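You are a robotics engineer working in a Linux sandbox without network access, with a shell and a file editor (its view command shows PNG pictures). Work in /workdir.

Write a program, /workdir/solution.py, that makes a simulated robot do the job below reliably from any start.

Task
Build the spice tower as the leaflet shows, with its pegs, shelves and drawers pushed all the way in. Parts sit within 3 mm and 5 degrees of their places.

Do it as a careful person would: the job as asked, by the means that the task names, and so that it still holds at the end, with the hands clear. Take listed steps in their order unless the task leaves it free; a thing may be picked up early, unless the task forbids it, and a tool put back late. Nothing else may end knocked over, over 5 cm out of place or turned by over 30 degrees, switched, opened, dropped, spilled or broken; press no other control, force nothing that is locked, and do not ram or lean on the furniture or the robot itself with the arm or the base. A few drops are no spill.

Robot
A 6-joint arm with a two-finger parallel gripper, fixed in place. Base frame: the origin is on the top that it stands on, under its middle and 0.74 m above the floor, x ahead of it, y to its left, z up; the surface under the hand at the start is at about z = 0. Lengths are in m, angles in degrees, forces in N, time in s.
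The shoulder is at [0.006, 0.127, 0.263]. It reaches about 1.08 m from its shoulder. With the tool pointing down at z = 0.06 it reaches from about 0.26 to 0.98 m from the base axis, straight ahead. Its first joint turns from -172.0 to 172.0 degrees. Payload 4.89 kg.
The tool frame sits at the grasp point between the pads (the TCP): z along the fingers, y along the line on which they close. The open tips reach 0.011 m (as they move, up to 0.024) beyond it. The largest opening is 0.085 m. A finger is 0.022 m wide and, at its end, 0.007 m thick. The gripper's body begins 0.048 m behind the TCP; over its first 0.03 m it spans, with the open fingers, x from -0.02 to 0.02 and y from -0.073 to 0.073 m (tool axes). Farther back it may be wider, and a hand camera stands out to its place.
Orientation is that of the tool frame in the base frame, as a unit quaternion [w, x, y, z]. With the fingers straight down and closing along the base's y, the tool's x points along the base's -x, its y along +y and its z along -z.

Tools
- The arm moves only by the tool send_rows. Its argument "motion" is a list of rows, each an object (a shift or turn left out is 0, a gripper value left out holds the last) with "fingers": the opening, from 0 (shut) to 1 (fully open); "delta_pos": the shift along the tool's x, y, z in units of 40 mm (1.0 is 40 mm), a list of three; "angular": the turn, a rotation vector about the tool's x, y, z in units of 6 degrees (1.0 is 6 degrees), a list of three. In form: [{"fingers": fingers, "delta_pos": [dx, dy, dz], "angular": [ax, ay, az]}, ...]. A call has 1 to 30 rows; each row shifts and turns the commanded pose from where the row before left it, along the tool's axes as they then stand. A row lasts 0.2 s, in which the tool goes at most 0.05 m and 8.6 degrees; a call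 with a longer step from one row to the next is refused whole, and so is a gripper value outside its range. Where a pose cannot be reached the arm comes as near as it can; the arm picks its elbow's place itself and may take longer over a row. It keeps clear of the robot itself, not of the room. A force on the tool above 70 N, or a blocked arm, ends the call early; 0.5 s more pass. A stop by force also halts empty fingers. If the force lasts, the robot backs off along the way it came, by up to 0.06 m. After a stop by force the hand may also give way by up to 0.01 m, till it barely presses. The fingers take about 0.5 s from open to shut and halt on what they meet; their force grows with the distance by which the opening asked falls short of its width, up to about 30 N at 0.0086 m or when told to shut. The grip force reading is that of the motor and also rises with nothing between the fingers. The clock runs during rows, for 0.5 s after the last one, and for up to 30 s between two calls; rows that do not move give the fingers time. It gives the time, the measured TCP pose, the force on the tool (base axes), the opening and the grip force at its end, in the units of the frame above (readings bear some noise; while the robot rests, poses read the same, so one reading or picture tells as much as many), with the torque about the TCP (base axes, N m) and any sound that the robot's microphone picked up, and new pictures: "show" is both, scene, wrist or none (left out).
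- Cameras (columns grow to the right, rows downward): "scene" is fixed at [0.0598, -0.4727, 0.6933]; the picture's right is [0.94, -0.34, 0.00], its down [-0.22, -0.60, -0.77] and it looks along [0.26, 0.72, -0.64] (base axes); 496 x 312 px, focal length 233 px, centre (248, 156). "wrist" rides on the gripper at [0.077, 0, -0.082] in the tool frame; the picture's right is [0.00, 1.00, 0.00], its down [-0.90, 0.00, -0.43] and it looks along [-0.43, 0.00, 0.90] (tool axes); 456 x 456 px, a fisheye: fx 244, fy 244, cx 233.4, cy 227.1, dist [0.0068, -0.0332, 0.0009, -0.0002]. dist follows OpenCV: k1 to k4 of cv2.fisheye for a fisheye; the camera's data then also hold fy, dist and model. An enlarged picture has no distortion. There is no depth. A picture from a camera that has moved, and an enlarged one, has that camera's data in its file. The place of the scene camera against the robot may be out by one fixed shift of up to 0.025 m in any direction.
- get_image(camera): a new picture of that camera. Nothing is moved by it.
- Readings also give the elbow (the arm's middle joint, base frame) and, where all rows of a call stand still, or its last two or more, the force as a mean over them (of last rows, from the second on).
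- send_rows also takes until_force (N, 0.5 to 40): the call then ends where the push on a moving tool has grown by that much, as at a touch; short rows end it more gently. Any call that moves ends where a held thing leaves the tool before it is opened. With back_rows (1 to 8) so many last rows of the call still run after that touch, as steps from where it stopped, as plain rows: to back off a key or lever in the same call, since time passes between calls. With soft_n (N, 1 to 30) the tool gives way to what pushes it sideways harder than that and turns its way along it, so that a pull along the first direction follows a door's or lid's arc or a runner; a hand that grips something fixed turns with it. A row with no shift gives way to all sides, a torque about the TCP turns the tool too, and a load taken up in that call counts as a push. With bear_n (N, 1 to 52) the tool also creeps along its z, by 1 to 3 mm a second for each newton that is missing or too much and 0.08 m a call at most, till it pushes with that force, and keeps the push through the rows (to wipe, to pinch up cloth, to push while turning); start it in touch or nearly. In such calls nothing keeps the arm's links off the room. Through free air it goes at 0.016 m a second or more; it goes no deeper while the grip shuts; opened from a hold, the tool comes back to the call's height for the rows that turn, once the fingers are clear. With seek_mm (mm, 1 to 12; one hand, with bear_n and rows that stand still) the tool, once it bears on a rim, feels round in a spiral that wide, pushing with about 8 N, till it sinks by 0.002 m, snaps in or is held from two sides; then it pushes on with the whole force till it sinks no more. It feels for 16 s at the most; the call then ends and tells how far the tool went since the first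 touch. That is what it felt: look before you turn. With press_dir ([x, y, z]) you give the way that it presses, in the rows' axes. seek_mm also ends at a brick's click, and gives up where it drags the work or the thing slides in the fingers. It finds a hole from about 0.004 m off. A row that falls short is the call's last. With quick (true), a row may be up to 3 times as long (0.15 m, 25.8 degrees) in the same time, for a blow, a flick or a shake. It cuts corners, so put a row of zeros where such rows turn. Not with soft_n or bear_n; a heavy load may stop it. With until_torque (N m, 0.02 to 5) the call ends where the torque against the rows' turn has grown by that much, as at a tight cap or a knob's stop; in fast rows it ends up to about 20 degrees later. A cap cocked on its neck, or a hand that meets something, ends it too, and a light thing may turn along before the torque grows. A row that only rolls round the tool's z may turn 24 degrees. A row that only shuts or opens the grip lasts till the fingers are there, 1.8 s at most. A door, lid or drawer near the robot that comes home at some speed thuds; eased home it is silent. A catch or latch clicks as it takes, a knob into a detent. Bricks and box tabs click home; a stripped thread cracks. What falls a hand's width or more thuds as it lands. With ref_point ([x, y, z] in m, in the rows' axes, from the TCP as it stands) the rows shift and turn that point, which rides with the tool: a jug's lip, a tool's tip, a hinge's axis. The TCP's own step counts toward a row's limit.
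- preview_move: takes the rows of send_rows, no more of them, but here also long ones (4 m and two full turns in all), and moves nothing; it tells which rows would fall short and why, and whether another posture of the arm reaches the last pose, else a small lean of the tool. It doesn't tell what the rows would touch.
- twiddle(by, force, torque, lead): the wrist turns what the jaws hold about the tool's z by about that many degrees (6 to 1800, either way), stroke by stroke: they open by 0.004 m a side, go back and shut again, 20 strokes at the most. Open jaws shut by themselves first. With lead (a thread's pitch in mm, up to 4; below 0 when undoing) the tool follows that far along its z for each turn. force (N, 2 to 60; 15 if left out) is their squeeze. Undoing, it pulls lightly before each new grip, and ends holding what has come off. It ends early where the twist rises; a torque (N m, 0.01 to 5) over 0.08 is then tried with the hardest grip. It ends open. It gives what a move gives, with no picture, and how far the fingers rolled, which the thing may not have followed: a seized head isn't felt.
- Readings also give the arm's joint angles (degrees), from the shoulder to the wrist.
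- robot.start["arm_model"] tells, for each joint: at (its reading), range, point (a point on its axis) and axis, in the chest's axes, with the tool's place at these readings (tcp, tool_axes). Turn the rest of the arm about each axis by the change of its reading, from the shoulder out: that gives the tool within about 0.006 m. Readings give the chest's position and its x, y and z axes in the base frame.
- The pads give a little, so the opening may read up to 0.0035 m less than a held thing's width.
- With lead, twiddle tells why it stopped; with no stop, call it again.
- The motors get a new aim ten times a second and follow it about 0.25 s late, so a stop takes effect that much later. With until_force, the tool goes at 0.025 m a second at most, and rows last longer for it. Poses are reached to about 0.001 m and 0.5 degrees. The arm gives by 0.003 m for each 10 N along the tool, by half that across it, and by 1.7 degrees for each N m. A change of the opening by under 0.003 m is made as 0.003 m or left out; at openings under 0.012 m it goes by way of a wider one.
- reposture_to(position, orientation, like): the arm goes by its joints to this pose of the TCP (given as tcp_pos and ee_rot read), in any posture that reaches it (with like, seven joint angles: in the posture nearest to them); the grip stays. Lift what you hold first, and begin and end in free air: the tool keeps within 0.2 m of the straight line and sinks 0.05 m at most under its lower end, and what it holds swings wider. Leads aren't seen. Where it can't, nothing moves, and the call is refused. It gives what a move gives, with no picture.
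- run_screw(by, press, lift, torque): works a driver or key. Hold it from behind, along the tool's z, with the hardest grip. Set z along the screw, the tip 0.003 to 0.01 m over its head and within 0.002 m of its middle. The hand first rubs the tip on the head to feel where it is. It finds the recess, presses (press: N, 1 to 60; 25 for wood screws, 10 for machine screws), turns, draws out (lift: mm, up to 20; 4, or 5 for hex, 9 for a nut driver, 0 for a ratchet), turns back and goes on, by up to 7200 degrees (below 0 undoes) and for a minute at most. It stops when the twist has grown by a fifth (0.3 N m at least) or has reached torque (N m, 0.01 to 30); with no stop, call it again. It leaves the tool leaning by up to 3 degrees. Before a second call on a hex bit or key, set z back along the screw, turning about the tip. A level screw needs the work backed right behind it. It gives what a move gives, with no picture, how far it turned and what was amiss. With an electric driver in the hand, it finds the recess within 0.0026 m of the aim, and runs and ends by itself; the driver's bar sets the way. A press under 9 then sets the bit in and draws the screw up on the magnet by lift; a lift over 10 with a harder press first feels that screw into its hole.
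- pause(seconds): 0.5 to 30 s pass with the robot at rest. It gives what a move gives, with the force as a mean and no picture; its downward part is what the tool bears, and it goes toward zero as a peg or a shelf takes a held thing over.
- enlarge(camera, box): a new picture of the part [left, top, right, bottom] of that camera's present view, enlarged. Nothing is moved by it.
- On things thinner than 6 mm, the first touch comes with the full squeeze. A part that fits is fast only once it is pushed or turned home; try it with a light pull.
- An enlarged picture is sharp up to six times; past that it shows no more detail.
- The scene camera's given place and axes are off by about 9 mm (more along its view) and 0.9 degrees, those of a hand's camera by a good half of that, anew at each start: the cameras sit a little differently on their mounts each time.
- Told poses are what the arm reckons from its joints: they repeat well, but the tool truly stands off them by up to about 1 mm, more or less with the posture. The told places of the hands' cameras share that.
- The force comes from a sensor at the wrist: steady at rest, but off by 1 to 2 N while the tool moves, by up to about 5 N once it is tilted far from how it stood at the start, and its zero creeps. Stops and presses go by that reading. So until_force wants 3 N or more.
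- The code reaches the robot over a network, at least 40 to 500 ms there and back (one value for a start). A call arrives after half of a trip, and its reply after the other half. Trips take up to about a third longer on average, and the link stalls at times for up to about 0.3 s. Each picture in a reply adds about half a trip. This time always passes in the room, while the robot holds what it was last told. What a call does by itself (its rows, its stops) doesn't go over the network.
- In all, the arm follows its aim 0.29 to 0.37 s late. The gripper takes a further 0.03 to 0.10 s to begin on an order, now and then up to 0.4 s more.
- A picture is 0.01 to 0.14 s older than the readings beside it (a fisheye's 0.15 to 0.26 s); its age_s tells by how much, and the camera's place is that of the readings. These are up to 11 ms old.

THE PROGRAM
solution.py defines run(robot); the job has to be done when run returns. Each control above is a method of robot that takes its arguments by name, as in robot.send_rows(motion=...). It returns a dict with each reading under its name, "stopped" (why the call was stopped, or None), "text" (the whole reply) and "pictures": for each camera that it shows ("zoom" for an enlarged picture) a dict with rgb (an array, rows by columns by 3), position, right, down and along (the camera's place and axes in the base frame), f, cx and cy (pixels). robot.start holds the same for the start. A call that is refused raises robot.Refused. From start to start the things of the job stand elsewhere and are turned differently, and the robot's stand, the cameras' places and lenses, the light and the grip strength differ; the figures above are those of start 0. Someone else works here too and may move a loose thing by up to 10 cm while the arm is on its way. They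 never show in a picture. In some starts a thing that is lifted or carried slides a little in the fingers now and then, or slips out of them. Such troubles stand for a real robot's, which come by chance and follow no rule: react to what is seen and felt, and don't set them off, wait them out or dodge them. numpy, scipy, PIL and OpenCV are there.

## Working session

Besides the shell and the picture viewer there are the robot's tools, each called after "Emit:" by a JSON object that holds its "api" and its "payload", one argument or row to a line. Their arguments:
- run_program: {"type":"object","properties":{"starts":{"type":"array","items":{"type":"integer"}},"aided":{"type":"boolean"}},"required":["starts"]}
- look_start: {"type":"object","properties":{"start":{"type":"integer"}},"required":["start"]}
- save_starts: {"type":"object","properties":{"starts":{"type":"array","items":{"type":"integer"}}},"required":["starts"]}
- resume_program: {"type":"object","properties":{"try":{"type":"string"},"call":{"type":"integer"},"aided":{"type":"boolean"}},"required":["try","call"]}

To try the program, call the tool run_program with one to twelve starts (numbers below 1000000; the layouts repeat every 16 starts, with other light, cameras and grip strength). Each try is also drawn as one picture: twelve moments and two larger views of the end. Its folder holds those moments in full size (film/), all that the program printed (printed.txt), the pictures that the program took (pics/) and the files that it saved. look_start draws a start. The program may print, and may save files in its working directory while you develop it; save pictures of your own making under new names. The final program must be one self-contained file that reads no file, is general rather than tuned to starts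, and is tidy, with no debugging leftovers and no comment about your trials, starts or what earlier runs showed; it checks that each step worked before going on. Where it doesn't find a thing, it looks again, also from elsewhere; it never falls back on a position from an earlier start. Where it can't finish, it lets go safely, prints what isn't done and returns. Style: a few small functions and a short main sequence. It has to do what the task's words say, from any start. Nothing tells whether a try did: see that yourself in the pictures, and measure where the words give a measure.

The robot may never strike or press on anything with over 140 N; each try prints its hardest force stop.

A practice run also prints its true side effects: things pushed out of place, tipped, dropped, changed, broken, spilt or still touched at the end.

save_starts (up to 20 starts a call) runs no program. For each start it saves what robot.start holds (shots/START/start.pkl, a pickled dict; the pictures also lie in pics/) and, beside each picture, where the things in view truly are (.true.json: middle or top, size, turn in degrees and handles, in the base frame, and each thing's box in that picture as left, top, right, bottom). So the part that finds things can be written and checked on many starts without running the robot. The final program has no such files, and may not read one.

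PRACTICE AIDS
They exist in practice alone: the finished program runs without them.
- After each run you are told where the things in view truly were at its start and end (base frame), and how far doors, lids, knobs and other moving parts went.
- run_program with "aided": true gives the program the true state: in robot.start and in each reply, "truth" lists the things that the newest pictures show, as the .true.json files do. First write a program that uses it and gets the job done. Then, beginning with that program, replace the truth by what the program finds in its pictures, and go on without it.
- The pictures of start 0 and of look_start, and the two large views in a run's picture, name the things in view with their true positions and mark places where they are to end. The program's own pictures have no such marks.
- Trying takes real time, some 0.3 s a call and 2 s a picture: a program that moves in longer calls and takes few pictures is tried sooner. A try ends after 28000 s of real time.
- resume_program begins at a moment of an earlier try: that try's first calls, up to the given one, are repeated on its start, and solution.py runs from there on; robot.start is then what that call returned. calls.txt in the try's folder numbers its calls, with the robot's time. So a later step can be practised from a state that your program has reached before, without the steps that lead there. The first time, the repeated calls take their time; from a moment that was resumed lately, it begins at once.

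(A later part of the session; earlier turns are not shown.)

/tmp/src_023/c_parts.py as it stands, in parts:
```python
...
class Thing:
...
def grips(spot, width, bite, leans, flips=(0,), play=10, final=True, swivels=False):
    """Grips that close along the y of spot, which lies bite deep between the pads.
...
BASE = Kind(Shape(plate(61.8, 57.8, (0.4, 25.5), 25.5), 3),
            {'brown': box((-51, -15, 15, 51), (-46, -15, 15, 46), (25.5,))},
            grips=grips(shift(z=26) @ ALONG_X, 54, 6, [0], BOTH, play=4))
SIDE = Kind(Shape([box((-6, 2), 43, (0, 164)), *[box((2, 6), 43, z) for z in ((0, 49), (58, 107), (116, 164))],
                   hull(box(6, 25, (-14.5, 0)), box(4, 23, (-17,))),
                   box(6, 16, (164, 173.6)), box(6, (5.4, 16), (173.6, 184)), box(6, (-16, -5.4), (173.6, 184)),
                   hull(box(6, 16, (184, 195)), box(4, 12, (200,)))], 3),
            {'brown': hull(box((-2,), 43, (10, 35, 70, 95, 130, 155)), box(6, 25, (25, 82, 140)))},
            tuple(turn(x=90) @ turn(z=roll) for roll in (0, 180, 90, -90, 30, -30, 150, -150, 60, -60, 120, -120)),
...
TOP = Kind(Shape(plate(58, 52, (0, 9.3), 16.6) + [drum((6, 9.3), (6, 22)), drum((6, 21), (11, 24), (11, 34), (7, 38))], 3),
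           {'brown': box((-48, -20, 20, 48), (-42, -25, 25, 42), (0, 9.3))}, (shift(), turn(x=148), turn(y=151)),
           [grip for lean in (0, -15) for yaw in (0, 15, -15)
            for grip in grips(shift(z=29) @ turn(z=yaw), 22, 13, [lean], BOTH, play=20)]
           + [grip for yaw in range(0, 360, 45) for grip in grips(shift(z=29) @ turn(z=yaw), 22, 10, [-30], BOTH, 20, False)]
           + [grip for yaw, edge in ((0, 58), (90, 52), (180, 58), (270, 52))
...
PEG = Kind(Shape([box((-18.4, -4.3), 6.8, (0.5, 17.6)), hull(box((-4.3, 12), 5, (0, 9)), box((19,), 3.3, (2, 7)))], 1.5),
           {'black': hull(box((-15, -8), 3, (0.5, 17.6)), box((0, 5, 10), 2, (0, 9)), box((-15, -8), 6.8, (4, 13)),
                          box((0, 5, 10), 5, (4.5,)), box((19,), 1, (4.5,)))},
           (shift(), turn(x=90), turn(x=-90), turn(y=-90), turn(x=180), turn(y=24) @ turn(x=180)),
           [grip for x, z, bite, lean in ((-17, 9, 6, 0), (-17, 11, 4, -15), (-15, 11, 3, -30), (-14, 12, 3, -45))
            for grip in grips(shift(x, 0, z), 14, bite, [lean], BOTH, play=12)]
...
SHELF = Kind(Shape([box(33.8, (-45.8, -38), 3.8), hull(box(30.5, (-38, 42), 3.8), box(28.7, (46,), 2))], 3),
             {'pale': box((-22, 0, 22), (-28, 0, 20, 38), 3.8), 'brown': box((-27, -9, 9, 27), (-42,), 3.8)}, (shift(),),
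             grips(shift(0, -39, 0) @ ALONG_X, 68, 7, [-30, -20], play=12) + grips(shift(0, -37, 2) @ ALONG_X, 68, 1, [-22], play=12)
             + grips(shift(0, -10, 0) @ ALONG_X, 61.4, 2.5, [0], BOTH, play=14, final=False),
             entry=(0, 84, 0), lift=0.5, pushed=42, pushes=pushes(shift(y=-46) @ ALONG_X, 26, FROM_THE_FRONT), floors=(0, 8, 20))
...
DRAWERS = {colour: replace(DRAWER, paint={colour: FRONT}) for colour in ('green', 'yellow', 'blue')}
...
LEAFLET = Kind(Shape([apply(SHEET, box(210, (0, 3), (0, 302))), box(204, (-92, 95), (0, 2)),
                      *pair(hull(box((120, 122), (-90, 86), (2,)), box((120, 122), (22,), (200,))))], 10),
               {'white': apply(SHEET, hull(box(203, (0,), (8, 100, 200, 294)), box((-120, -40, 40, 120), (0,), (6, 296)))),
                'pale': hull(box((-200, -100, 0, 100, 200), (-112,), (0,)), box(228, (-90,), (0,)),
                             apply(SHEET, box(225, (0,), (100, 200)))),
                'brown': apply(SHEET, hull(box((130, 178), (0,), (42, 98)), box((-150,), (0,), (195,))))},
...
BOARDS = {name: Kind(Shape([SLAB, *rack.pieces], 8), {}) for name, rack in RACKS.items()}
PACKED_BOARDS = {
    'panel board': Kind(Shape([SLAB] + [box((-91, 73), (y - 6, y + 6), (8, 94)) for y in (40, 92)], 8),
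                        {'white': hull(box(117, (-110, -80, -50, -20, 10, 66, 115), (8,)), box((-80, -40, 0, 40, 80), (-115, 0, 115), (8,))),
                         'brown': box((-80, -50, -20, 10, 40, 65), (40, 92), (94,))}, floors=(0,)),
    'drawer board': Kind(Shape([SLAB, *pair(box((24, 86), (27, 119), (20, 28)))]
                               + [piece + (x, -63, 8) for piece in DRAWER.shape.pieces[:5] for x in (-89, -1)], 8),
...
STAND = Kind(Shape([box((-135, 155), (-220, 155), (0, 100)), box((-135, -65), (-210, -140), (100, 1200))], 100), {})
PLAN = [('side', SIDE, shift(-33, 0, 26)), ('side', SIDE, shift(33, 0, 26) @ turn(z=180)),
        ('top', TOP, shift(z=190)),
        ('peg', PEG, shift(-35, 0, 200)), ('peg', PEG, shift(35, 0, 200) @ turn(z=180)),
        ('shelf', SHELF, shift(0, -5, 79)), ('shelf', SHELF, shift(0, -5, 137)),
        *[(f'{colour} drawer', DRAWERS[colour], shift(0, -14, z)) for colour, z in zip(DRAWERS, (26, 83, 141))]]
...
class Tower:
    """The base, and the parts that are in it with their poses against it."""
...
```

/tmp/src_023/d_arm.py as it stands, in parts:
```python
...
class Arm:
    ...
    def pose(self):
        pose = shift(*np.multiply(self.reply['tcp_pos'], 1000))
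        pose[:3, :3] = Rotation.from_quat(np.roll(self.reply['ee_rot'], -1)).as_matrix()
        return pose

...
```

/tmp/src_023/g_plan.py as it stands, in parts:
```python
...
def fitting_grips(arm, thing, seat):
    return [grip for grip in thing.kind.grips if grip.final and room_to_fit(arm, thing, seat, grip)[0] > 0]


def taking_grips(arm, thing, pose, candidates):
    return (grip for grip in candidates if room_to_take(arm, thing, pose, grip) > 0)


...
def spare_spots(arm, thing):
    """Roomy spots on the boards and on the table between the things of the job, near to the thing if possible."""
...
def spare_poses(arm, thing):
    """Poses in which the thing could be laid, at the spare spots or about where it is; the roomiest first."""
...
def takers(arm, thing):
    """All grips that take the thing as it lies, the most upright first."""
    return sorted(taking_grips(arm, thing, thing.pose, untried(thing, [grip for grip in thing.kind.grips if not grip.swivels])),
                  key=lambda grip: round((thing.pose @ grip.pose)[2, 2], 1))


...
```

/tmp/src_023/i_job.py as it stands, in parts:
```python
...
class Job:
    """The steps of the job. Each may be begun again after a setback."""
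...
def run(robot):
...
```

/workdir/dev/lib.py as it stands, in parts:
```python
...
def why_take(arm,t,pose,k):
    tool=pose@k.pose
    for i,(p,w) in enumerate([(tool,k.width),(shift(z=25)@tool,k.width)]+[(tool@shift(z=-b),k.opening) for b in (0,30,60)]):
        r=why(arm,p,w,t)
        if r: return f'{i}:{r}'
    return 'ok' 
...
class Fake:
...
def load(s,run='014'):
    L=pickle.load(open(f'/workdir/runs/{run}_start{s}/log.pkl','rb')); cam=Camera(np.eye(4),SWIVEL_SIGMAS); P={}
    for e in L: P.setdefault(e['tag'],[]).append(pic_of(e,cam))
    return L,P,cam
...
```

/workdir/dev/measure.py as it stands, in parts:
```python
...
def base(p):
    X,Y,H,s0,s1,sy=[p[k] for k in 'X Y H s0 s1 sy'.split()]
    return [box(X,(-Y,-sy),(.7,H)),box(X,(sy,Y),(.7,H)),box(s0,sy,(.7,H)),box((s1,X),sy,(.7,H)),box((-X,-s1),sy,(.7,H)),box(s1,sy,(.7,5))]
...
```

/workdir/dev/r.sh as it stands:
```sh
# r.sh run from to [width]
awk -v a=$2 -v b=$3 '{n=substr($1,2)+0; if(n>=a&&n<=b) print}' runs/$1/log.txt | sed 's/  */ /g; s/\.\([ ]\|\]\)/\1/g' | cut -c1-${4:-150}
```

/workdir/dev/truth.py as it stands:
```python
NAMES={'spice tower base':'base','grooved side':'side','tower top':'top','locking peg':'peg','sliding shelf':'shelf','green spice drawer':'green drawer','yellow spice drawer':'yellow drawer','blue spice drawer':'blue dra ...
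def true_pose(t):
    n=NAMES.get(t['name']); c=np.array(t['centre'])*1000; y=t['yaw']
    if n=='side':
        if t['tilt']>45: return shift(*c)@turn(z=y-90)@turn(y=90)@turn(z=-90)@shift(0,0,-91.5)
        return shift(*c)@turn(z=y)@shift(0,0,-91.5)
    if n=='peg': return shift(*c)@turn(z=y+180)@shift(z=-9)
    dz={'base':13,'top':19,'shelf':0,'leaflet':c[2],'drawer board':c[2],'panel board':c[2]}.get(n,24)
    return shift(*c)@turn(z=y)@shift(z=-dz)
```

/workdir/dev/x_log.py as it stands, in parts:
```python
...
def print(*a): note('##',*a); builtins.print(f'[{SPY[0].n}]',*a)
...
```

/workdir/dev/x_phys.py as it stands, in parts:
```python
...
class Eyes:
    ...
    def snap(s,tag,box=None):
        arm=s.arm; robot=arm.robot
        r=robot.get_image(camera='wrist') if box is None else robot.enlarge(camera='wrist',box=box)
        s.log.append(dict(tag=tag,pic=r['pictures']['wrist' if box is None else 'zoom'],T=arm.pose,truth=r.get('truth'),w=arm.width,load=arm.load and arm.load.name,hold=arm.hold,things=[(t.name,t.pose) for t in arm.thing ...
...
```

Emit:
{"api": "run_program", "payload": {
  "starts": [0,3,9,14,22,29],
  "aided": true
}}

```text
start 0: the program ran to its end; ended at 2045 s after 887 calls; force stops 0; side effects: ch side0 was dropped, not set down; ch drawer blue was dropped, not set down; ch top was dropped, not set down; picture: runs/023_start0/film.png
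truly, at the start (base frame, m): spice tower base middle [0.617, 0.032, 0.013], turned -81.0 degrees; grooved side middle [0.437, -0.114, 0.051], turned 128.0 degrees; locking peg middle [0.616, -0.11, 0.007], turned -63.0 degrees; sliding shelf middle [0.754, 0.189, 0.024], turned 44.0 degrees; grooved side middle [0.469, -0.155, 0.051], turned 128.0 degrees; locking peg middle [0.546, -0.176, 0.017], turned -171.0 degrees; sliding shelf middle [0.834, 0.265, 0.024], turned 44.0 degrees; tower top middle [0.465, -0.281, 0.027], turned -28.0 degrees; green spice drawer middle [0.888, 0.128, 0.032], turned 44.0 degrees; yellow spice drawer middle [0.962, 0.284, 0.029], turned -72.0 degrees; blue spice drawer middle [0.824, 0.068, 0.032], turned 44.0 degrees; spice tower leaflet middle [0.478, 0.22, 0.133], turned 54.0 degrees
truly, at the end (base frame, m): spice tower base middle [0.75, -0.034, 0.013], turned -40.0 degrees; grooved side middle [0.775, -0.055, 0.118], turned -40.0 degrees; locking peg middle [0.778, -0.057, 0.209], turned -40.0 degrees; sliding shelf middle [0.747, -0.038, 0.079], turned -40.0 degrees; grooved side middle [0.725, -0.013, 0.118], turned 140.0 degrees; locking peg middle [0.723, -0.011, 0.209], turned 140.0 degrees; sliding shelf middle [0.747, -0.038, 0.137], turned -40.0 degrees; tower top middle [0.75, -0.033, 0.209], turned 140.0 degrees; green spice drawer middle [0.741, -0.046, 0.05], turned -40.0 degrees; yellow spice drawer middle [0.741, -0.046, 0.107], turned -40.0 degrees; blue spice drawer middle [0.741, -0.046, 0.165], turned -40.0 degrees
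[74] Setback: the side slipped out of the fingers.
[182] Setback: the top slipped out of the fingers.
[236] Setback: the peg is not where it was.
[260] Setback: the peg slipped out of the fingers.
[356] Setback: the peg is not where it was.
[372] Setback: the peg slipped out of the fingers.
[476] Setback: the tower is not where it was.
[495] Setback: the shelf slipped out of the fingers.
[604] Setback: the green drawer slipped out of the fingers.
[711] Setback: the blue drawer slipped out of the fingers.
[805] Setback: the peg is not in its place.
[886] The tower is built.

start 3: the program ran to its end; ended at 1371 s after 596 calls; force stops 0; side effects: none; picture: runs/023_start3/film.png
truly, at the start (base frame, m): spice tower base middle [0.457, -0.447, 0.013], turned 106.0 degrees; grooved side middle [0.21, -0.388, 0.051], turned 90.0 degrees; locking peg middle [0.351, -0.454, 0.007], turned -86.0 degrees; sliding shelf middle [0.666, -0.395, 0.024], turned -6.0 degrees; grooved side middle [0.21, -0.44, 0.051], turned 90.0 degrees; locking peg middle [0.321, -0.553, 0.017], turned -46.0 degrees; sliding shelf middle [0.775, -0.405, 0.024], turned -6.0 degrees; tower top middle [0.136, -0.585, 0.027], turned 29.0 degrees; green spice drawer middle [0.707, -0.535, 0.032], turned -6.0 degrees; yellow spice drawer middle [0.856, -0.589, 0.028], turned -29.0 degrees; blue spice drawer middle [0.62, -0.527, 0.032], turned -6.0 degrees; spice tower leaflet middle [0.465, -0.181, 0.133], turned 5.0 degrees
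truly, at the end (base frame, m): spice tower base middle [0.488, -0.373, 0.013], turned 106.0 degrees; grooved side middle [0.497, -0.405, 0.118], turned -74.0 degrees; locking peg middle [0.478, -0.338, 0.209], turned 106.0 degrees; sliding shelf middle [0.493, -0.371, 0.079], turned 106.0 degrees; grooved side middle [0.479, -0.341, 0.118], turned 106.0 degrees; locking peg middle [0.498, -0.408, 0.209], turned -74.0 degrees; sliding shelf middle [0.493, -0.372, 0.137], turned 106.0 degrees; tower top middle [0.488, -0.373, 0.209], turned 106.0 degrees; green spice drawer middle [0.502, -0.369, 0.05], turned 106.0 degrees; yellow spice drawer middle [0.893, -0.55, 0.024], turned -45.0 degrees; blue spice drawer middle [0.62, -0.526, 0.032], turned -6.0 degrees; tower drawer board middle [0.714, -0.473, 0.01], turned -6.0 degrees
[42] Setback: the side slipped out of the fingers.
[71] Setback: there is no site at which the arm can build the tower.
[189] Setback: the peg slipped out of the fingers.
[197] Setback: the peg is not where it was.
[405] Setback: the shelf slipped out of the fingers.
[484] Setback: the green drawer slipped out of the fingers.
[549] Setback: the yellow drawer cannot be taken the right way.
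[563] Setback: the yellow drawer cannot be taken the right way.
[567] Setback: the yellow drawer cannot be taken the right way.
[571] Setback: the yellow drawer cannot be taken the right way.
[575] Setback: the yellow drawer cannot be taken the right way.
[579] Setback: the yellow drawer cannot be taken the right way.
[583] Setback: the yellow drawer cannot be taken the right way.
[587] Setback: the yellow drawer cannot be taken the right way.
[591] Setback: the yellow drawer cannot be taken the right way.
[595] Setback: the yellow drawer cannot be taken the right way.
[595] Not done: yellow drawer, blue drawer

start 9: the program ran to its end; ended at 3496 s after 1240 calls; force stops 0; side effects: none; picture: runs/023_start9/film.png
truly, at the start (base frame, m): spice tower base middle [0.386, -0.461, 0.013], turned 81.0 degrees; grooved side middle [0.388, -0.69, 0.051], turned 180.0 degrees; locking peg middle [0.509, -0.535, 0.007], turned -54.0 degrees; sliding shelf middle [0.384, -0.26, 0.024], turned 92.0 degrees; grooved side middle [0.44, -0.69, 0.051], turned 180.0 degrees; locking peg middle [0.515, -0.626, 0.017], turned -128.0 degrees; sliding shelf middle [0.38, -0.15, 0.024], turned 92.0 degrees; tower top middle [0.54, -0.74, 0.027], turned 90.0 degrees; green spice drawer middle [0.518, -0.2, 0.032], turned 92.0 degrees; yellow spice drawer middle [0.499, -0.017, 0.024], turned -88.0 degrees; blue spice drawer middle [0.521, -0.288, 0.032], turned 92.0 degrees; tower drawer board middle [0.455, -0.203, 0.01], turned 92.0 degrees
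truly, at the end (base frame, m): spice tower base middle [0.488, -0.445, 0.013], turned 3.0 degrees; grooved side middle [0.521, -0.443, 0.118], turned 3.0 degrees; locking peg middle [0.51, -0.205, 0.019], turned -160.0 degrees; sliding shelf middle [0.384, -0.26, 0.024], turned 92.0 degrees; grooved side middle [0.456, -0.447, 0.118], turned -177.0 degrees; locking peg middle [0.453, -0.447, 0.209], turned -177.0 degrees; sliding shelf middle [0.38, -0.15, 0.024], turned 92.0 degrees; tower top middle [0.488, -0.445, 0.209], turned -177.0 degrees; green spice drawer middle [0.518, -0.2, 0.032], turned 92.0 degrees; yellow spice drawer middle [0.499, -0.017, 0.024], turned -88.0 degrees; blue spice drawer middle [0.521, -0.288, 0.032], turned 92.0 degrees; tower drawer board middle [0.455, -0.203, 0.01], turned 92.0 degrees
[47] Setback: the peg slipped out of the fingers.
[103] Setback: the peg is nowhere to be seen.
[155] Setback: the peg is nowhere to be seen.
[223] Setback: the peg is nowhere to be seen.
[287] Setback: the peg is nowhere to be seen.
[343] Setback: the peg is nowhere to be seen.
[403] Setback: the peg is nowhere to be seen.
[518] Setback: the top slipped out of the fingers.
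[554] Setback: the peg is not where it was.
[569] Setback: the peg slipped out of the fingers.
[727] Setback: the peg is nowhere to be seen.
[782] Setback: the peg is nowhere to be seen.
[843] Setback: the peg is nowhere to be seen.
[896] Setback: the peg is nowhere to be seen.
[949] Setback: the peg is nowhere to be seen.
[1006] Setback: the peg is nowhere to be seen.
[1067] Setback: the peg is nowhere to be seen.
[1124] Setback: the peg is nowhere to be seen.
[1182] Setback: the peg is nowhere to be seen.
[1239] Setback: the peg is nowhere to be seen.
[1239] Not done: peg, shelf, shelf, green drawer, yellow drawer, blue drawer

start 14: the program ran to its end; ended at 2050 s after 772 calls; force stops 0; side effects: ch peg1 on the floor; picture: runs/023_start14/film.png
truly, at the start (base frame, m): spice tower base middle [0.421, -0.412, 0.013], turned 63.0 degrees; grooved side middle [0.16, -0.388, 0.051], turned 90.0 degrees; locking peg middle [0.296, -0.57, 0.009], turned 80.0 degrees; sliding shelf middle [0.633, -0.377, 0.024], turned -6.0 degrees; grooved side middle [0.16, -0.44, 0.051], turned 90.0 degrees; locking peg middle [0.237, -0.565, 0.017], turned 0.0 degrees; sliding shelf middle [0.742, -0.389, 0.024], turned -6.0 degrees; tower top middle [0.064, -0.55, 0.027], turned 85.0 degrees; green spice drawer middle [0.673, -0.518, 0.032], turned -6.0 degrees; yellow spice drawer middle [0.785, -0.536, 0.032], turned -97.0 degrees; blue spice drawer middle [0.586, -0.509, 0.032], turned -6.0 degrees; spice tower leaflet middle [0.424, -0.182, 0.133], turned -6.0 degrees
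truly, at the end (base frame, m): spice tower base middle [0.422, -0.487, 0.013], turned -88.0 degrees; grooved side middle [0.424, -0.52, 0.118], turned -88.0 degrees; locking peg middle [0.359, -0.354, 0.009], turned -180.0 degrees; sliding shelf middle [0.633, -0.377, 0.024], turned -6.0 degrees; grooved side middle [0.422, -0.454, 0.118], turned 92.0 degrees; sliding shelf middle [0.742, -0.389, 0.024], turned -6.0 degrees; tower top middle [0.423, -0.487, 0.209], turned 92.0 degrees; green spice drawer middle [0.673, -0.518, 0.032], turned -6.0 degrees; yellow spice drawer middle [0.785, -0.536, 0.032], turned -97.0 degrees; blue spice drawer middle [0.586, -0.509, 0.032], turned -6.0 degrees; spice tower leaflet middle [0.426, -0.185, 0.133], turned -6.0 degrees
[96] Setback: the side slipped out of the fingers.
[175] Setback: the top slipped out of the fingers.
[211] Setback: the peg is not where it was.
[226] Setback: the peg slipped out of the fingers.
[295] Setback: the peg is nowhere to be seen.
[364] Setback: the peg is nowhere to be seen.
[425] Setback: the peg is nowhere to be seen.
[493] Setback: the peg is nowhere to be seen.
[554] Setback: the peg is nowhere to be seen.
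[623] Setback: the peg is nowhere to be seen.
[688] Setback: the peg is nowhere to be seen.
[748] Setback: the peg is nowhere to be seen.
[748] Not done: peg, peg, shelf, shelf, green drawer, yellow drawer, blue drawer

start 22: the program ran to its end; ended at 2336 s after 971 calls; force stops 0; side effects: ch peg1 on the floor; ch drawer green is still touched; picture: runs/023_start22/film.png
truly, at the start (base frame, m): spice tower base middle [0.431, -0.446, 0.013], turned -132.0 degrees; grooved side middle [0.204, -0.378, 0.051], turned 88.0 degrees; locking peg middle [0.288, -0.477, 0.017], turned -14.0 degrees; sliding shelf middle [0.655, -0.407, 0.024], turned 0.0 degrees; grooved side middle [0.203, -0.43, 0.051], turned 88.0 degrees; locking peg middle [0.326, -0.562, 0.017], turned 159.0 degrees; sliding shelf middle [0.765, -0.407, 0.024], turned 0.0 degrees; tower top middle [0.16, -0.565, 0.027], turned -36.0 degrees; green spice drawer middle [0.71, -0.543, 0.032], turned 0.0 degrees; yellow spice drawer middle [0.879, -0.487, 0.024], turned 179.0 degrees; blue spice drawer middle [0.622, -0.543, 0.032], turned 0.0 degrees; spice tower leaflet middle [0.444, -0.176, 0.133], turned 7.0 degrees; tower panel board middle [0.202, -0.47, 0.012], turned -2.0 degrees
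truly, at the end (base frame, m): spice tower base middle [0.508, -0.515, 0.016], turned -52.0 degrees; grooved side middle [0.524, -0.54, 0.121], turned -52.0 degrees; locking peg middle [0.538, -0.414, 0.007], turned 24.0 degrees; sliding shelf middle [0.486, -0.53, 0.081], turned -52.0 degrees; grooved side middle [0.484, -0.489, 0.12], turned 128.0 degrees; sliding shelf middle [0.308, -0.526, 0.012], turned 66.0 degrees; tower top middle [0.5, -0.514, 0.212], turned 128.0 degrees; green spice drawer middle [0.714, -0.597, 0.39], turned -110.0 degrees; yellow spice drawer middle [0.879, -0.487, 0.024], turned 179.0 degrees; blue spice drawer middle [0.624, -0.542, 0.032], turned -2.0 degrees; tower drawer board middle [0.71, -0.48, 0.01], turned 0.0 degrees
[47] Setback: the peg slipped out of the fingers.
[110] Setback: the side slipped out of the fingers.
[297] Setback: the shelf slipped out of the fingers.
[354] Setback: the green drawer slipped out of the fingers.
[423] Setback: the green drawer is nowhere to be seen.
[491] Setback: the green drawer is nowhere to be seen.
[559] Setback: the green drawer is nowhere to be seen.
[627] Setback: the green drawer is nowhere to be seen.
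[697] Setback: the green drawer is nowhere to be seen.
[765] Setback: the green drawer is nowhere to be seen.
[833] Setback: the green drawer is nowhere to be seen.
[902] Setback: the green drawer is nowhere to be seen.
[970] Setback: the green drawer is nowhere to be seen.
[970] Not done: green drawer, yellow drawer, blue drawer

start 29: the program ran to its end; ended at 3017 s after 1204 calls; force stops 0; side effects: ch drawer green on the floor; picture: runs/023_start29/film.png
truly, at the start (base frame, m): spice tower base middle [0.452, -0.362, 0.013], turned -118.0 degrees; grooved side middle [0.21, -0.338, 0.051], turned 90.0 degrees; locking peg middle [0.263, -0.469, 0.017], turned -59.0 degrees; sliding shelf middle [0.652, -0.329, 0.024], turned -3.0 degrees; grooved side middle [0.21, -0.39, 0.051], turned 90.0 degrees; locking peg middle [0.333, -0.502, 0.017], turned 111.0 degrees; sliding shelf middle [0.762, -0.335, 0.024], turned -3.0 degrees; tower top middle [0.13, -0.533, 0.027], turned -148.0 degrees; green spice drawer middle [0.699, -0.468, 0.032], turned -3.0 degrees; yellow spice drawer middle [0.852, -0.343, 0.029], turned 180.0 degrees; blue spice drawer middle [0.611, -0.463, 0.032], turned -3.0 degrees; tower panel board middle [0.21, -0.43, 0.012], turned 0.0 degrees
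truly, at the end (base frame, m): spice tower base middle [0.458, -0.437, 0.013], turned -87.0 degrees; grooved side middle [0.456, -0.404, 0.118], turned 93.0 degrees; locking peg middle [0.46, -0.473, 0.209], turned -87.0 degrees; grooved side middle [0.46, -0.47, 0.118], turned -87.0 degrees; locking peg middle [0.456, -0.401, 0.209], turned 93.0 degrees; sliding shelf middle [0.453, -0.437, 0.079], turned -87.0 degrees; tower top middle [0.458, -0.437, 0.209], turned -87.0 degrees; green spice drawer middle [0.422, -1.313, -0.716], turned -14.0 degrees; yellow spice drawer middle [0.852, -0.343, 0.029], turned 180.0 degrees; blue spice drawer middle [0.611, -0.463, 0.032], turned -3.0 degrees; spice tower leaflet middle [0.501, -0.138, 0.133], turned 0.0 degrees
[74] Setback: the side slipped out of the fingers.
[178] Setback: the top slipped out of the fingers.
[222] Setback: the peg slipped out of the fingers.
[275] Setback: the peg is not where it was.
[319] Setback: the peg slipped out of the fingers.
[424] Setback: the shelf slipped out of the fingers.
[545] Setback: the green drawer slipped out of the fingers.
[613] Setback: the green drawer is nowhere to be seen.
[684] Setback: the green drawer is nowhere to be seen.
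[754] Setback: the green drawer is nowhere to be seen.
[824] Setback: the green drawer is nowhere to be seen.
[899] Setback: the green drawer is nowhere to be seen.
[971] Setback: the green drawer is nowhere to be seen.
[1039] Setback: the green drawer is nowhere to be seen.
[1108] Setback: the green drawer is nowhere to be seen.
[1180] Setback: the green drawer is nowhere to be seen.
[1180] Not done: green drawer, yellow drawer, blue drawer
```

```bash
cd /workdir
for s in 0 3 9 14 22 29; do echo == $s; grep -E "INJECT|spot|take|Setback|find_tower" runs/023_start$s/log.txt | awk '/INJECT/{c=7} c>0{print; c--}' | sed 's/  */ /g; s/\.\([ ]\|\]\)/\1/g' | cut -c1-130 | grep -v "slipped" | awk '/INJECT/{p=1} p{print} /take/{p=0}' ; done
```

```text
== 0
[74 p23 t177] ## INJECT side 11 37 [ 483 -109 364]
[78 p25 t185] spot side False [0.19] [ 508 -104 51] 
[86 p29 t222] spot side False [0.17] [619 -33 43] 
[90 p31 t237] spot side False [0.23] [666 51 24] 
[94 p33 t251] spot side False [0.16] [ 627 -282 59] 
[102 p37 t285] spot side True [0.46] [664 115 9] err[ 0.6 0.8 -1 ] tilt 90.9/92
[182 p61 t480] ## INJECT top 16 29 [ 597 -202 253]
[186 p63 t486] spot top True [0.54] [ 618 -181 19] err[-0.1 0.1 -0.3] tilt 0.2/0
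[186 p63 t486] take top 0
[260 p88 t660] ## INJECT peg 14 19 [638 -55 292]
[264 p90 t670] spot peg False [0.12] [643 11 9] 
[272 p94 t697] spot peg True [0.43] [693 140 9] err[ 0.7 -0.5 -1.8] tilt 89.8/90
[272 p94 t697] take peg 23
[372 p122 t935] ## INJECT peg 14 19 [ 593 -163 40]
[376 p124 t943] spot peg True [0.55] [ 590 -171 7] err[ 0.6 0.5 -0.6] tilt 90.0/90
[376 p124 t943] take peg 41
[495 p157 t1182] ## INJECT shelf 8 24 [817 220 308]
[499 p159 t1189] spot shelf False [0.18] [821 147 4] 
[507 p163 t1206] spot shelf True [0.5] [789 213 20] err[ 0.2 0.7 -0.6] tilt 9.6/10
[507 p163 t1206] take shelf 3
[604 p188 t1418] ## INJECT green drawer 6 9 [647 -65 51]
[608 p190 t1425] spot green drawer False [-0.01] [ 660 -125 24] 
[616 p194 t1447] spot green drawer True [0.48] [632 -54 23] err[ 0 1.7 -0.7] tilt 0.2/0
[616 p194 t1447] take green drawer 0
[711 p217 t1636] ## INJECT blue drawer 20 23 [ 664 -142 268]
[715 p219 t1643] spot blue drawer True [0.45] [ 664 -141 24] err[ 0.6 0.6 -0.6] tilt 0.3/0
[715 p219 t1643] take blue drawer 0
== 3
[42 p12 t105] ## INJECT side 19 29 [ 365 -462 196]
[46 p14 t113] spot side False [0.24] [ 388 -465 58] 
[54 p18 t148] spot side True [0.32] [ 437 -537 18] err[ 0.7 -0.2 -0.1] tilt 89.8/90
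[58 p20 t160] spot base False [0.26] [ 458 -447 13] 
[66 p24 t177] spot base True [0.48] [ 489 -374 12] err[-0.1 0.2 -0.5] tilt 0.4/0
[71 p26 t191] ## Setback: there is no site at which the arm can build the tower.
[189 p62 t433] ## INJECT peg 7 50 [ 339 -559 95]
[193 p64 t439] spot peg True [0.52] [ 347 -561 9] err[ 0.9 -0.5 -1.2] tilt 156.0/153
[193 p64 t439] take peg 0
[405 p122 t904] ## INJECT shelf 15 39 [ 774 -401 87]
[409 p124 t911] spot shelf True [0.44] [ 765 -403 28] err[ 0.9 -0.1 -0.4] tilt 0.3/0
[409 p124 t911] take shelf 3
[484 p143 t1072] ## INJECT green drawer 21 45 [ 625 -623 86]
[488 p145 t1078] spot green drawer True [0.47] [ 607 -628 24] err[ 1.3 -1.1 -0.7] tilt 0.2/0
[488 p145 t1078] take green drawer 2
== 9
[47 p14 t123] ## INJECT peg 18 22 [ 526 -174 80]
[51 p16 t130] spot peg False [0.05] [ 509 -135 7] 
[59 p20 t152] spot peg False [0.17] [ 682 -243 9] 
[63 p22 t163] spot peg False [0.17] [681 -72 7] 
[67 p24 t171] spot peg False [0.17] [680 41 17] 
[75 p28 t196] spot peg False [0.2] [ 673 -470 23] 
[518 p237 t1384] ## INJECT top 8 17 [ 540 -650 221]
[522 p239 t1391] spot top True [0.51] [ 534 -607 19] err[ 1.2 -0.9 0.1] tilt 12.0/12
[522 p239 t1391] take top 0
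[569 p254 t1477] ## INJECT peg 7 14 [ 493 -594 228]
[573 p256 t1484] spot peg True [0.46] [ 461 -553 9] err[ 0.2 -0.7 -0.5] tilt 179.8/180
[573 p256 t1484] take peg 197
== 14
[96 p30 t199] ## INJECT side 11 26 [ 206 -410 286]
[100 p32 t205] spot side False [0.2] [ 247 -404 58] 
[108 p36 t237] spot side True [0.37] [ 280 -462 30] err[-0.2 0.6 -0.3] tilt 85.5/86
[108 p36 t237] take side 28
[175 p57 t382] ## INJECT top 17 32 [ 229 -552 249]
[179 p59 t389] spot top True [0.37] [ 257 -547 19] err[-0.2 0.4 -1 ] tilt 12.0/12
[179 p59 t389] take top 0
[226 p74 t476] ## INJECT peg 11 32 [ 270 -550 294]
[230 p76 t486] spot peg False [-0.14] [ 287 -535 9] 
[238 p80 t509] spot peg False [0.19] [ 173 -676 16] 
[242 p82 t518] spot peg False [0.19] [ 257 -678 14] 
[246 p84 t528] spot peg False [0.17] [ 147 -682 9] 
[255 p88 t558] spot peg False [0.16] [ 518 -678 16] 
== 22
[47 p14 t98] ## INJECT peg 4 39 [ 290 -475 148]
[51 p16 t104] spot peg True [0.54] [ 295 -472 10] err[ 0.8 -1.1 -0.6] tilt 0.1/0
[51 p16 t104] take peg 32
[110 p34 t212] ## INJECT side 5 38 [ 205 -378 255]
[114 p36 t220] spot side True [0.44] [ 205 -379 44] err[-0.4 -0.1 -1 ] tilt 90.1/90
[114 p36 t220] take side 31
[297 p87 t556] ## INJECT shelf 5 25 [ 763 -403 229]
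[301 p89 t562] spot shelf True [0.53] [ 743 -395 5] err[ 1.2 0.2 -0.3] tilt 0.3/0
[301 p89 t562] take shelf 1
[354 p102 t658] ## INJECT green drawer 4 27 [ 732 -537 57]
[358 p104 t664] spot green drawer False [0.11] [ 744 -538 24] 
[366 p108 t684] spot green drawer False [0.06] [ 805 -388 40] 
[370 p110 t694] spot green drawer False [0.04] [ 902 -398 29] 
[374 p112 t704] spot green drawer False [0.09] [ 846 -416 38] 
[383 p116 t730] spot green drawer False [0.05] [ 620 -292 31] 
== 29
[74 p24 t159] ## INJECT side 20 26 [ 432 -391 293]
[78 p26 t170] spot side False [0.15] [ 457 -404 58] 
[86 p30 t200] spot side True [0.42] [ 378 -501 22] err[0.2 0.9 0.6] tilt 90.8/90
[86 p30 t200] take side 0
[178 p59 t379] ## INJECT top 4 15 [ 129 -535 182]
[182 p61 t385] spot top True [0.48] [ 166 -533 20] err[ 0.4 -0.3 0.8] tilt 0.9/0
[182 p61 t385] take top 0
[222 p73 t457] ## INJECT peg 15 32 [ 328 -433 292]
[226 p75 t467] spot peg False [-0.08] [ 345 -423 9] 
[234 p79 t490] spot peg True [0.5] [ 236 -494 16] err[-0.4 -0.9 -0.6] tilt 0.0/0
[234 p79 t490] take peg 0
[319 p105 t671] ## INJECT peg 19 76 [ 418 -419 400]
[323 p107 t678] spot peg False [-0.07] [ 436 -398 11] 
[331 p111 t703] spot peg True [0.49] [ 360 -344 6] err[-1.2 0.1 -0.7] tilt 90.1/90
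[331 p111 t703] take peg 150
[424 p136 t897] ## INJECT shelf 20 25 [ 329 -446 256]
[428 p138 t903] spot shelf True [0.45] [ 329 -445 4] err[ 0.6 0.2 -0.3] tilt 0.4/0
[428 p138 t903] take shelf 1
[545 p167 t1127] ## INJECT green drawer 7 22 [ 637 -514 245]
[549 p169 t1134] spot green drawer False [-0.13] [ 571 -539 26] 
[557 p173 t1159] spot green drawer False [-0.15] [ 374 -357 23] 
[561 p175 t1172] spot green drawer False [-0.17] [ 759 -366 41] 
[565 p177 t1182] spot green drawer False [-0.16] [ 769 -345 31] 
[573 p181 t1208] spot green drawer False [-0.1] [ 649 -546 33] 
```

```bash
cd /workdir && for s in 0 3 9 14 29; do echo == $s; grep -B2 -A3 "peg is not where" runs/023_start$s/log.txt | sed 's/  */ /g; s/\.\([ ]\|\]\)/\1/g' | cut -c1-150 | grep -v Setback; done; dev/r.sh 023_start0 466 480; dev/r.sh 023_start0 796 812
```

```text
== 0
[233 p78 t597] take peg 0
[236 p79 t603] confirm peg [-0.48] [ 0 0 -0 -0 -0 0] err[-8.3 76.5 -0.7] tilt 0.1/0
[236 p79 t603] STEP 3 peg cpu 151.51
[240 p81 t610] spot peg False [0.04] [ 547 -176 11] 
[248 p85 t633] spot peg True [0.48] [ 556 -252 16] err[ 0.5 0.1 -0.7] tilt 0.0/0
--
[353 p116 t877] take peg 202
[356 p117 t891] confirm peg [-2.44] [ 0 -0 -0 -0 -0 0] err[ 0.7 -5.5 -0.4] tilt 92.5/90
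[356 p117 t891] STEP 4 peg cpu 201.74
[360 p119 t900] spot peg True [0.44] [ 616 -108 7] err[ 0 -0.2 -0.6] tilt 90.0/90
[360 p119 t900] take peg 200
== 3
[193 p64 t439] take peg 0
[197 p65 t451] confirm peg [1.5] [ 0 -0 0 0 -0 -0] err[ 70.6 -43.2 -6.7] tilt 0.1/153
[197 p65 t451] STEP 3 peg cpu 82.02
[201 p67 t458] spot peg False [-0.08] [ 391 -594 8] 
[209 p71 t480] spot peg True [0.52] [ 229 -671 7] err[ 0.7 -1.5 -0.6] tilt 89.9/90
== 9
[551 p248 t1445] take peg 0
[554 p249 t1450] confirm peg [-11.52] [ 0 -0 0 0 -0 0] err[-0.5 -5.7 -0.7] tilt 0.1/0
[554 p249 t1450] STEP 3 peg cpu 464.30
[558 p251 t1457] spot peg True [0.58] [ 517 -626 11] err[ 1 -0.4 -0.7] tilt 0.1/0
[558 p251 t1457] take peg 0
== 14
[208 p68 t443] take peg 0
[211 p69 t449] confirm peg [-0.54] [ 0 0 0 -0 -0 0] err[ 4.7 16.9 -0.7] tilt 0.2/0
[211 p69 t449] STEP 3 peg cpu 73.21
[215 p71 t456] spot peg True [0.55] [ 238 -564 11] err[ 0.5 1.5 -0.6] tilt 0.1/0
[215 p71 t456] take peg 0
== 29
[271 p89 t554] take peg 0
[275 p90 t567] confirm peg [0.49] [ 0 0 -0 0 0 0] err[-76.5 61.2 7.3] tilt 0.1/180
[275 p90 t567] STEP 4 peg cpu 96.90
[279 p92 t574] spot peg False [-0.11] [ 334 -502 11] 
[287 p96 t594] spot peg True [0.42] [ 411 -562 9] err[ 0.2 1 -0.4] tilt 179.9/180
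[470 p148 t1129] ease -0.31 off [-0.1 -0.2 0.2 -0.1 0 -0.2] F [-0.5 0.1 1.2] [-0.6 0.4 0.6] [-0.5 0.3 -0.2] [-0.5 -0 0.1] [-0.9 -0.3 1.1] [-0.9 0.3 0.
[472 p148 t1133] done w 26.50
[476 p150 t1138] tower [-3.78, 6.24] [ 0 -0 0 -0 -0 0] err[-37.8 -13.9 0.3] tilt 0.0/0
[476 p150 t1138] inspect shelf [-3.78, 6.24] [ 0 -0 0 -0 -0 0] err[-36.2 -11.4 0.4] tilt 0.0/0
[476 p150 t1138] ## Setback: the tower is not where it was.
[476 p150 t1138] STEP 5 shelf cpu 228.04
[480 p152 t1146] spot tower True [0.41] [712 -48 71] (no truth)
[480 p152 t1146] ## find_tower [17.2 36.5 -0.4 -0 -0 4.6]
[797 p241 t1809] done w 0.00
[801 p243 t1816] tower [43.15, 43.15] [ 0.3 0.3 -0.6 -0.1 -0.2 0.1] err[ 0.1 -0 -0.8] tilt 0.1/0
[801 p243 t1816] tower [34.24, 34.24] [-0 -0.8 0.7 -0 -0 -0.2] err[-0.5 -0.6 -0 ] tilt 0.2/0
[801 p243 t1816] inspect peg [40.45, 40.45] [-0.8 -0 0.2 0 0 -0 ] err[-0.3 -0.6 0.2] tilt 0.2/0
[801 p243 t1816] STEP 3 peg cpu 303.23
[805 p245 t1824] tower [36.21, 36.21] [-0.2 0.4 -0.8 -0.1 0.1 0.1] err[-0.4 -0.2 -0.8] tilt 0.3/0
[805 p245 t1824] tower [35.18, 35.18] [ 0.1 0.7 0.2 0.1 -0 -0.1] err[ 0.1 0.2 -0.6] tilt 0.2/0
[805 p245 t1824] inspect peg [8.47, -7.65] False err[-54.2 45.5 -0.9] tilt 0.5/0
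[805 p245 t1824] ## Setback: the peg is not in its place.
[805 p245 t1824] STEP 3 peg cpu 304.65
[809 p247 t1834] spot peg False [0.08] [723 -11 11] 
```

```bash
cd /workdir && dev/r.sh 023_start3 0 100 130 | grep -v "ease\|hold"; dev/r.sh 023_start3 535 566 130
```

```text
[1 p-1 t2] cached 3
[5 p1 t11] spot base True [0.52] [ 458 -448 12] err[ 0.8 -0.4 -0.3] tilt 0.5/0
[10 p3 t25] front 106.40 [106.0]
[10 p3 t25] take peg 41
[13 p4 t42] confirm peg [35.66] [-0.8 0 0.4 0.1 0.3 0 ] err[ 0.8 -0.2 -0.6] tilt 90.1/90
[16 p5 t47] confirm peg [31.65] [ 0.3 0 -0.1 0 -0.3 -0 ] err[ 0.6 0.1 -0.6] tilt 90.1/90
[19 p6 t51] lay_down
[27 p7 t68] done w 48.30
[31 p9 t76] spot peg True [0.56] [ 402 -593 11] err[ 0.6 -0.2 -0.7] tilt 0.1/0
[31 p9 t76] STEP 0 side cpu 20.63
[31 p9 t76] take side 0
[34 p10 t90] confirm side [50.25] [-0.4 0.2 0.2 0 0 0.1] err[ 0.5 -0.3 -0.5] tilt 89.9/90
[37 p11 t95] confirm side [49.37] [-0.1 0.2 -0.1 0.1 -0.1 0.4] err[ 0.4 -0.1 -0.6] tilt 89.8/90
[40 p12 t98] insert
[42 p12 t105] ## INJECT side 19 29 [ 365 -462 196]
[42 p12 t105] done w 0.00
[42 p12 t105] ## Setback: the side slipped out of the fingers.
[42 p12 t105] STEP 0 side cpu 21.53
[46 p14 t113] spot side False [0.24] [ 388 -465 58] 
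[54 p18 t148] spot side True [0.32] [ 437 -537 18] err[ 0.7 -0.2 -0.1] tilt 89.8/90
[58 p20 t160] spot base False [0.26] [ 458 -447 13] 
[66 p24 t177] spot base True [0.48] [ 489 -374 12] err[-0.1 0.2 -0.5] tilt 0.4/0
[71 p26 t191] front 105.97 [106.0]
[71 p26 t191] ## Setback: there is no site at which the arm can build the tower.
[71 p26 t191] STEP 0 side cpu 53.81
[71 p26 t191] take side 0
[74 p27 t199] confirm side [49.36] [-1 -0.1 -0.1 -0.1 0.2 0.3] err[ 0.5 0.1 -0.3] tilt 90.1/90
[77 p28 t205] confirm side [50.2] [-0.1 0.4 0 0.1 0 0.1] err[ 0.5 0.2 -0.6] tilt 90.0/90
[80 p29 t209] insert
[82 p30 t216] tower [45.55, 45.55] [-0.7 -0.4 -0.8 0 0 0.2] err[ 0.4 -0.4 -0.8] tilt 0.1/0
[86 p33 t219] tower [46.46, 46.46] [-0.1 0.1 0 -0 -0 -0.1] err[ 0.4 -0.5 -0.8] tilt 0.0/0
[94 p33 t236] done w 22.40
[98 p35 t243] tower [31.52, 32.52] [ 0.2 0.6 0.5 -0 -0 -0.1] err[-0.2 -0.5 -0.3] tilt 0.0/0
[98 p35 t243] tower [41.46, 41.46] [ 0.3 -0.5 -0.2 -0 -0 0.2] err[ 0.2 -0 -0.5] tilt 0.0/0
[98 p35 t243] inspect side [47.47, 47.47] [-0.3 -0.5 0.5 0.2 0.2 -0.2] err[ 1 -0.5 -0.4] tilt 0.2/0
[98 p35 t243] STEP 1 side cpu 56.63
[98 p35 t243] take side 39
[535 p158 t1176] done w 75.90
[535 p158 t1176] push_home
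[538 p159 t1180] tower [37.04, 36.04] [ 0 0.8 -0.5 -0.1 0 0 ] err[-1.1 0 -0.9] tilt 0.0/0
[543 p159 t1193] ease 3.72 off [ 0.3 0.2 -0.4 0 -0.1 -0 ] F [0.3 0.1 0 ] [-0.1 -0.1 0 ] [ 0.2 -0 0.4] [ 2.9 0.7 -0.7]
[545 p159 t1197] done w 25.50
[549 p161 t1202] tower [51.17, 51.17] [-0.2 -1.1 0.1 0 0 0.2] err[ 1 0.2 -0.9] tilt 0.0/0
[549 p161 t1202] tower [30.18, 29.18] [ 0.1 0.1 0.2 -0.1 -0 -0.2] err[ 0.9 0.2 -0.7] tilt 0.0/0
[549 p161 t1202] inspect green drawer [39.18, 39.17] [ 0.1 0.5 0 -0 0.1 0.1] err[-0.8 -0.1 -0.7] tilt 0.1/0
[549 p161 t1202] STEP 8 yellow drawer cpu 154.62
[549 p161 t1202] ## Setback: the yellow drawer cannot be taken the right way.
[549 p161 t1202] STEP 8 yellow drawer cpu 157.73
[553 p163 t1215] spot yellow drawer True [0.48] [ 857 -588 28] err[ 1.4 0.7 -0.5] tilt 8.7/9
[557 p163 t1230] ease 0.02 off [-0.1 0 -0 0 -0 0 ] F [-0.2 -0.3 0.2]
[563 p165 t1244] spot yellow drawer True [0.45] [ 857 -588 28] err[ 1.7 0.9 -0.6] tilt 0.4/0
[563 p165 t1244] ## Setback: the yellow drawer cannot be taken the right way.
[563 p165 t1244] STEP 8 yellow drawer cpu 171.53
```

```bash
cd /workdir && cat > dev/snap.py <<'E'
"exec after lib: job_at(run, label) -> Job restored from a snapshot"
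exec(open('/workdir/dev/lib.py').read())
ALLKINDS=[BASE,SIDE,TOP,PEG,SHELF,LEAFLET,STAND,*DRAWERS.values(),*BOARDS.values(),*PACKED_BOARDS.values()]
def job_at(run,label):
    S=pickle.load(open(f'/workdir/runs/{run}/snaps.pkl','rb')); d=[s for s in S if s[2].startswith(label)][0][3]
    j=Job(Fake(int(run.split('start')[1])%16))
    T=j.arm.things=[Thing(n,ALLKINDS[k],p,l) for n,k,p,l in d['things']]; j.tower=Tower(T[d['base']]); j.tower.parts={T[i]:p for i,p in d['parts']}
    j.tower.done=d['done']; j.fitted={n:T[i] for n,i in d['fitted'].items()}; j.leaflet=T[d['leaflet']]; j.arm.aim=d['aim']
    return j
E
cat > /tmp/a.py <<'E'
exec(open('/workdir/dev/snap.py').read())
j=job_at('023_start3','fit_part[8]'); arm=j.arm; t=[t for t in arm.things if 'yellow' in t.name][0]
seat=j.tower.base.pose@PLAN[8][2]
fit_=fitting_grips(arm,t,seat); print(len(fit_),t.pose.round(2))
tk=takers(arm,t); print([t.kind.grips.index(g) for g in tk])
P=spare_poses(arm,t); print(len(P),sum(any(taking_grips(arm,t,p,fit_)) for p in P))
print(list(spare_spots(arm,t)))
print([why_take(arm,t,t.pose,g) for g in t.kind.grips[:30]])
j=job_at('023_start3','lay_out'); arm=j.arm; t=[t for t in arm.things if 'yellow' in t.name][0]
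print([t.kind.grips.index(g) for g in takers(arm,t)],t.pose.round(2))
E
python3 /tmp/a.py
```

```text
Traceback (most recent call last):
  File "/tmp/a.py", line 2, in <module>
    j=job_at('023_start3','fit_part[8]'); arm=j.arm; t=[t for t in arm.things if 'yellow' in t.name][0]
  File "<string>", line 5, in job_at
IndexError: list index out of range
```

```bash
cd /workdir && python3 -c "
import pickle;print([s[2] for s in pickle.load(open('runs/023_start3/snaps.pkl','rb'))])"; sed -i "s/if s\[2\].startswith(label)/if s[2].replace(\"'\",'').startswith(label)/" dev/snap.py; python3 /tmp/a.py
```

```text
['clear_leaflet[]', "<lambda>['panel board']", "<lambda>['drawer board']", 'set_base[]', 'lay_out[]', 'g[0]', 'g[1]', 'g[2]', 'g[3]', 'g[4]', 'g[5]', 'g[6]', 'g[7]', 'g[8]', 'return_leaflet[]']Traceback (most recent call last):
  File "/tmp/a.py", line 2, in <module>
    j=job_at('023_start3','fit_part[8]'); arm=j.arm; t=[t for t in arm.things if 'yellow' in t.name][0]
  File "<string>", line 5, in job_at
IndexError: list index out of range
```

```bash
cd /workdir && sed -i "s/fit_part\[8\]/g[8]/" /tmp/a.py; python3 /tmp/a.py
```

```text
2 [[   0.86    0.49    0.14  853.59]
 [  -0.48    0.87   -0.06 -587.2 ]
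 [  -0.15   -0.01    0.99    3.9 ]
 [   0.      0.      0.      1.  ]]
[]
384 84
[array([ 782.76, -554.55,    8.  ]), array([ 454.46, -573.06,    0.  ]), array([ 210.34, -555.77,    8.  ]), array([ 285.34, -555.82,    8.  ]), array([ 737.8 , -499.97,    8.  ]), array([ 135.34, -555.73,    8.  ]), array([ 509.04, -528.1 ,    0.  ]), array([ 409.5 , -518.48,    0.  ])]
['0:ik[(3, 0)]', '0:ik[(3, 0)]', '0:ik[(3, 0)]', '0:ik[(3, 0)]', '0:ik[(3, 0)]', '0:ik[(3, 0)]', '0:ik[(3, 0)]', '0:ik[(3, 0)]', '0:ik[(3, 0)]', '0:ik[(3, 0)]', '0:ik[(3, 0)]', '0:ik[(3, 0)]', '0:ik[(3, 0)]', '0:ik[(3, 0)]', '0:ik[(3, 0)]', '0:ik[(3, 0)]', '0:leaflet-4', '0:leaflet-4', '0:ik[(3, 0)]', '0:ik[(3, 0)]', '0:ik[(3, 0)]', '0:ik[(3, 0)]', '0:ik[(3, 0)]', '0:ik[(3, 0)]', '0:ik[(3, 0)]', '0:ik[(3, 0)]', '0:ik[(3, 0)]', '0:ik[(3, 0)]', '0:ik[(3, 0)]', '0:ik[(3, 0)]']
[] [[   0.86    0.49    0.14  853.59]
 [  -0.48    0.87   -0.06 -587.2 ]
 [  -0.15   -0.01    0.99    3.9 ]
 [   0.      0.      0.      1.  ]]
```

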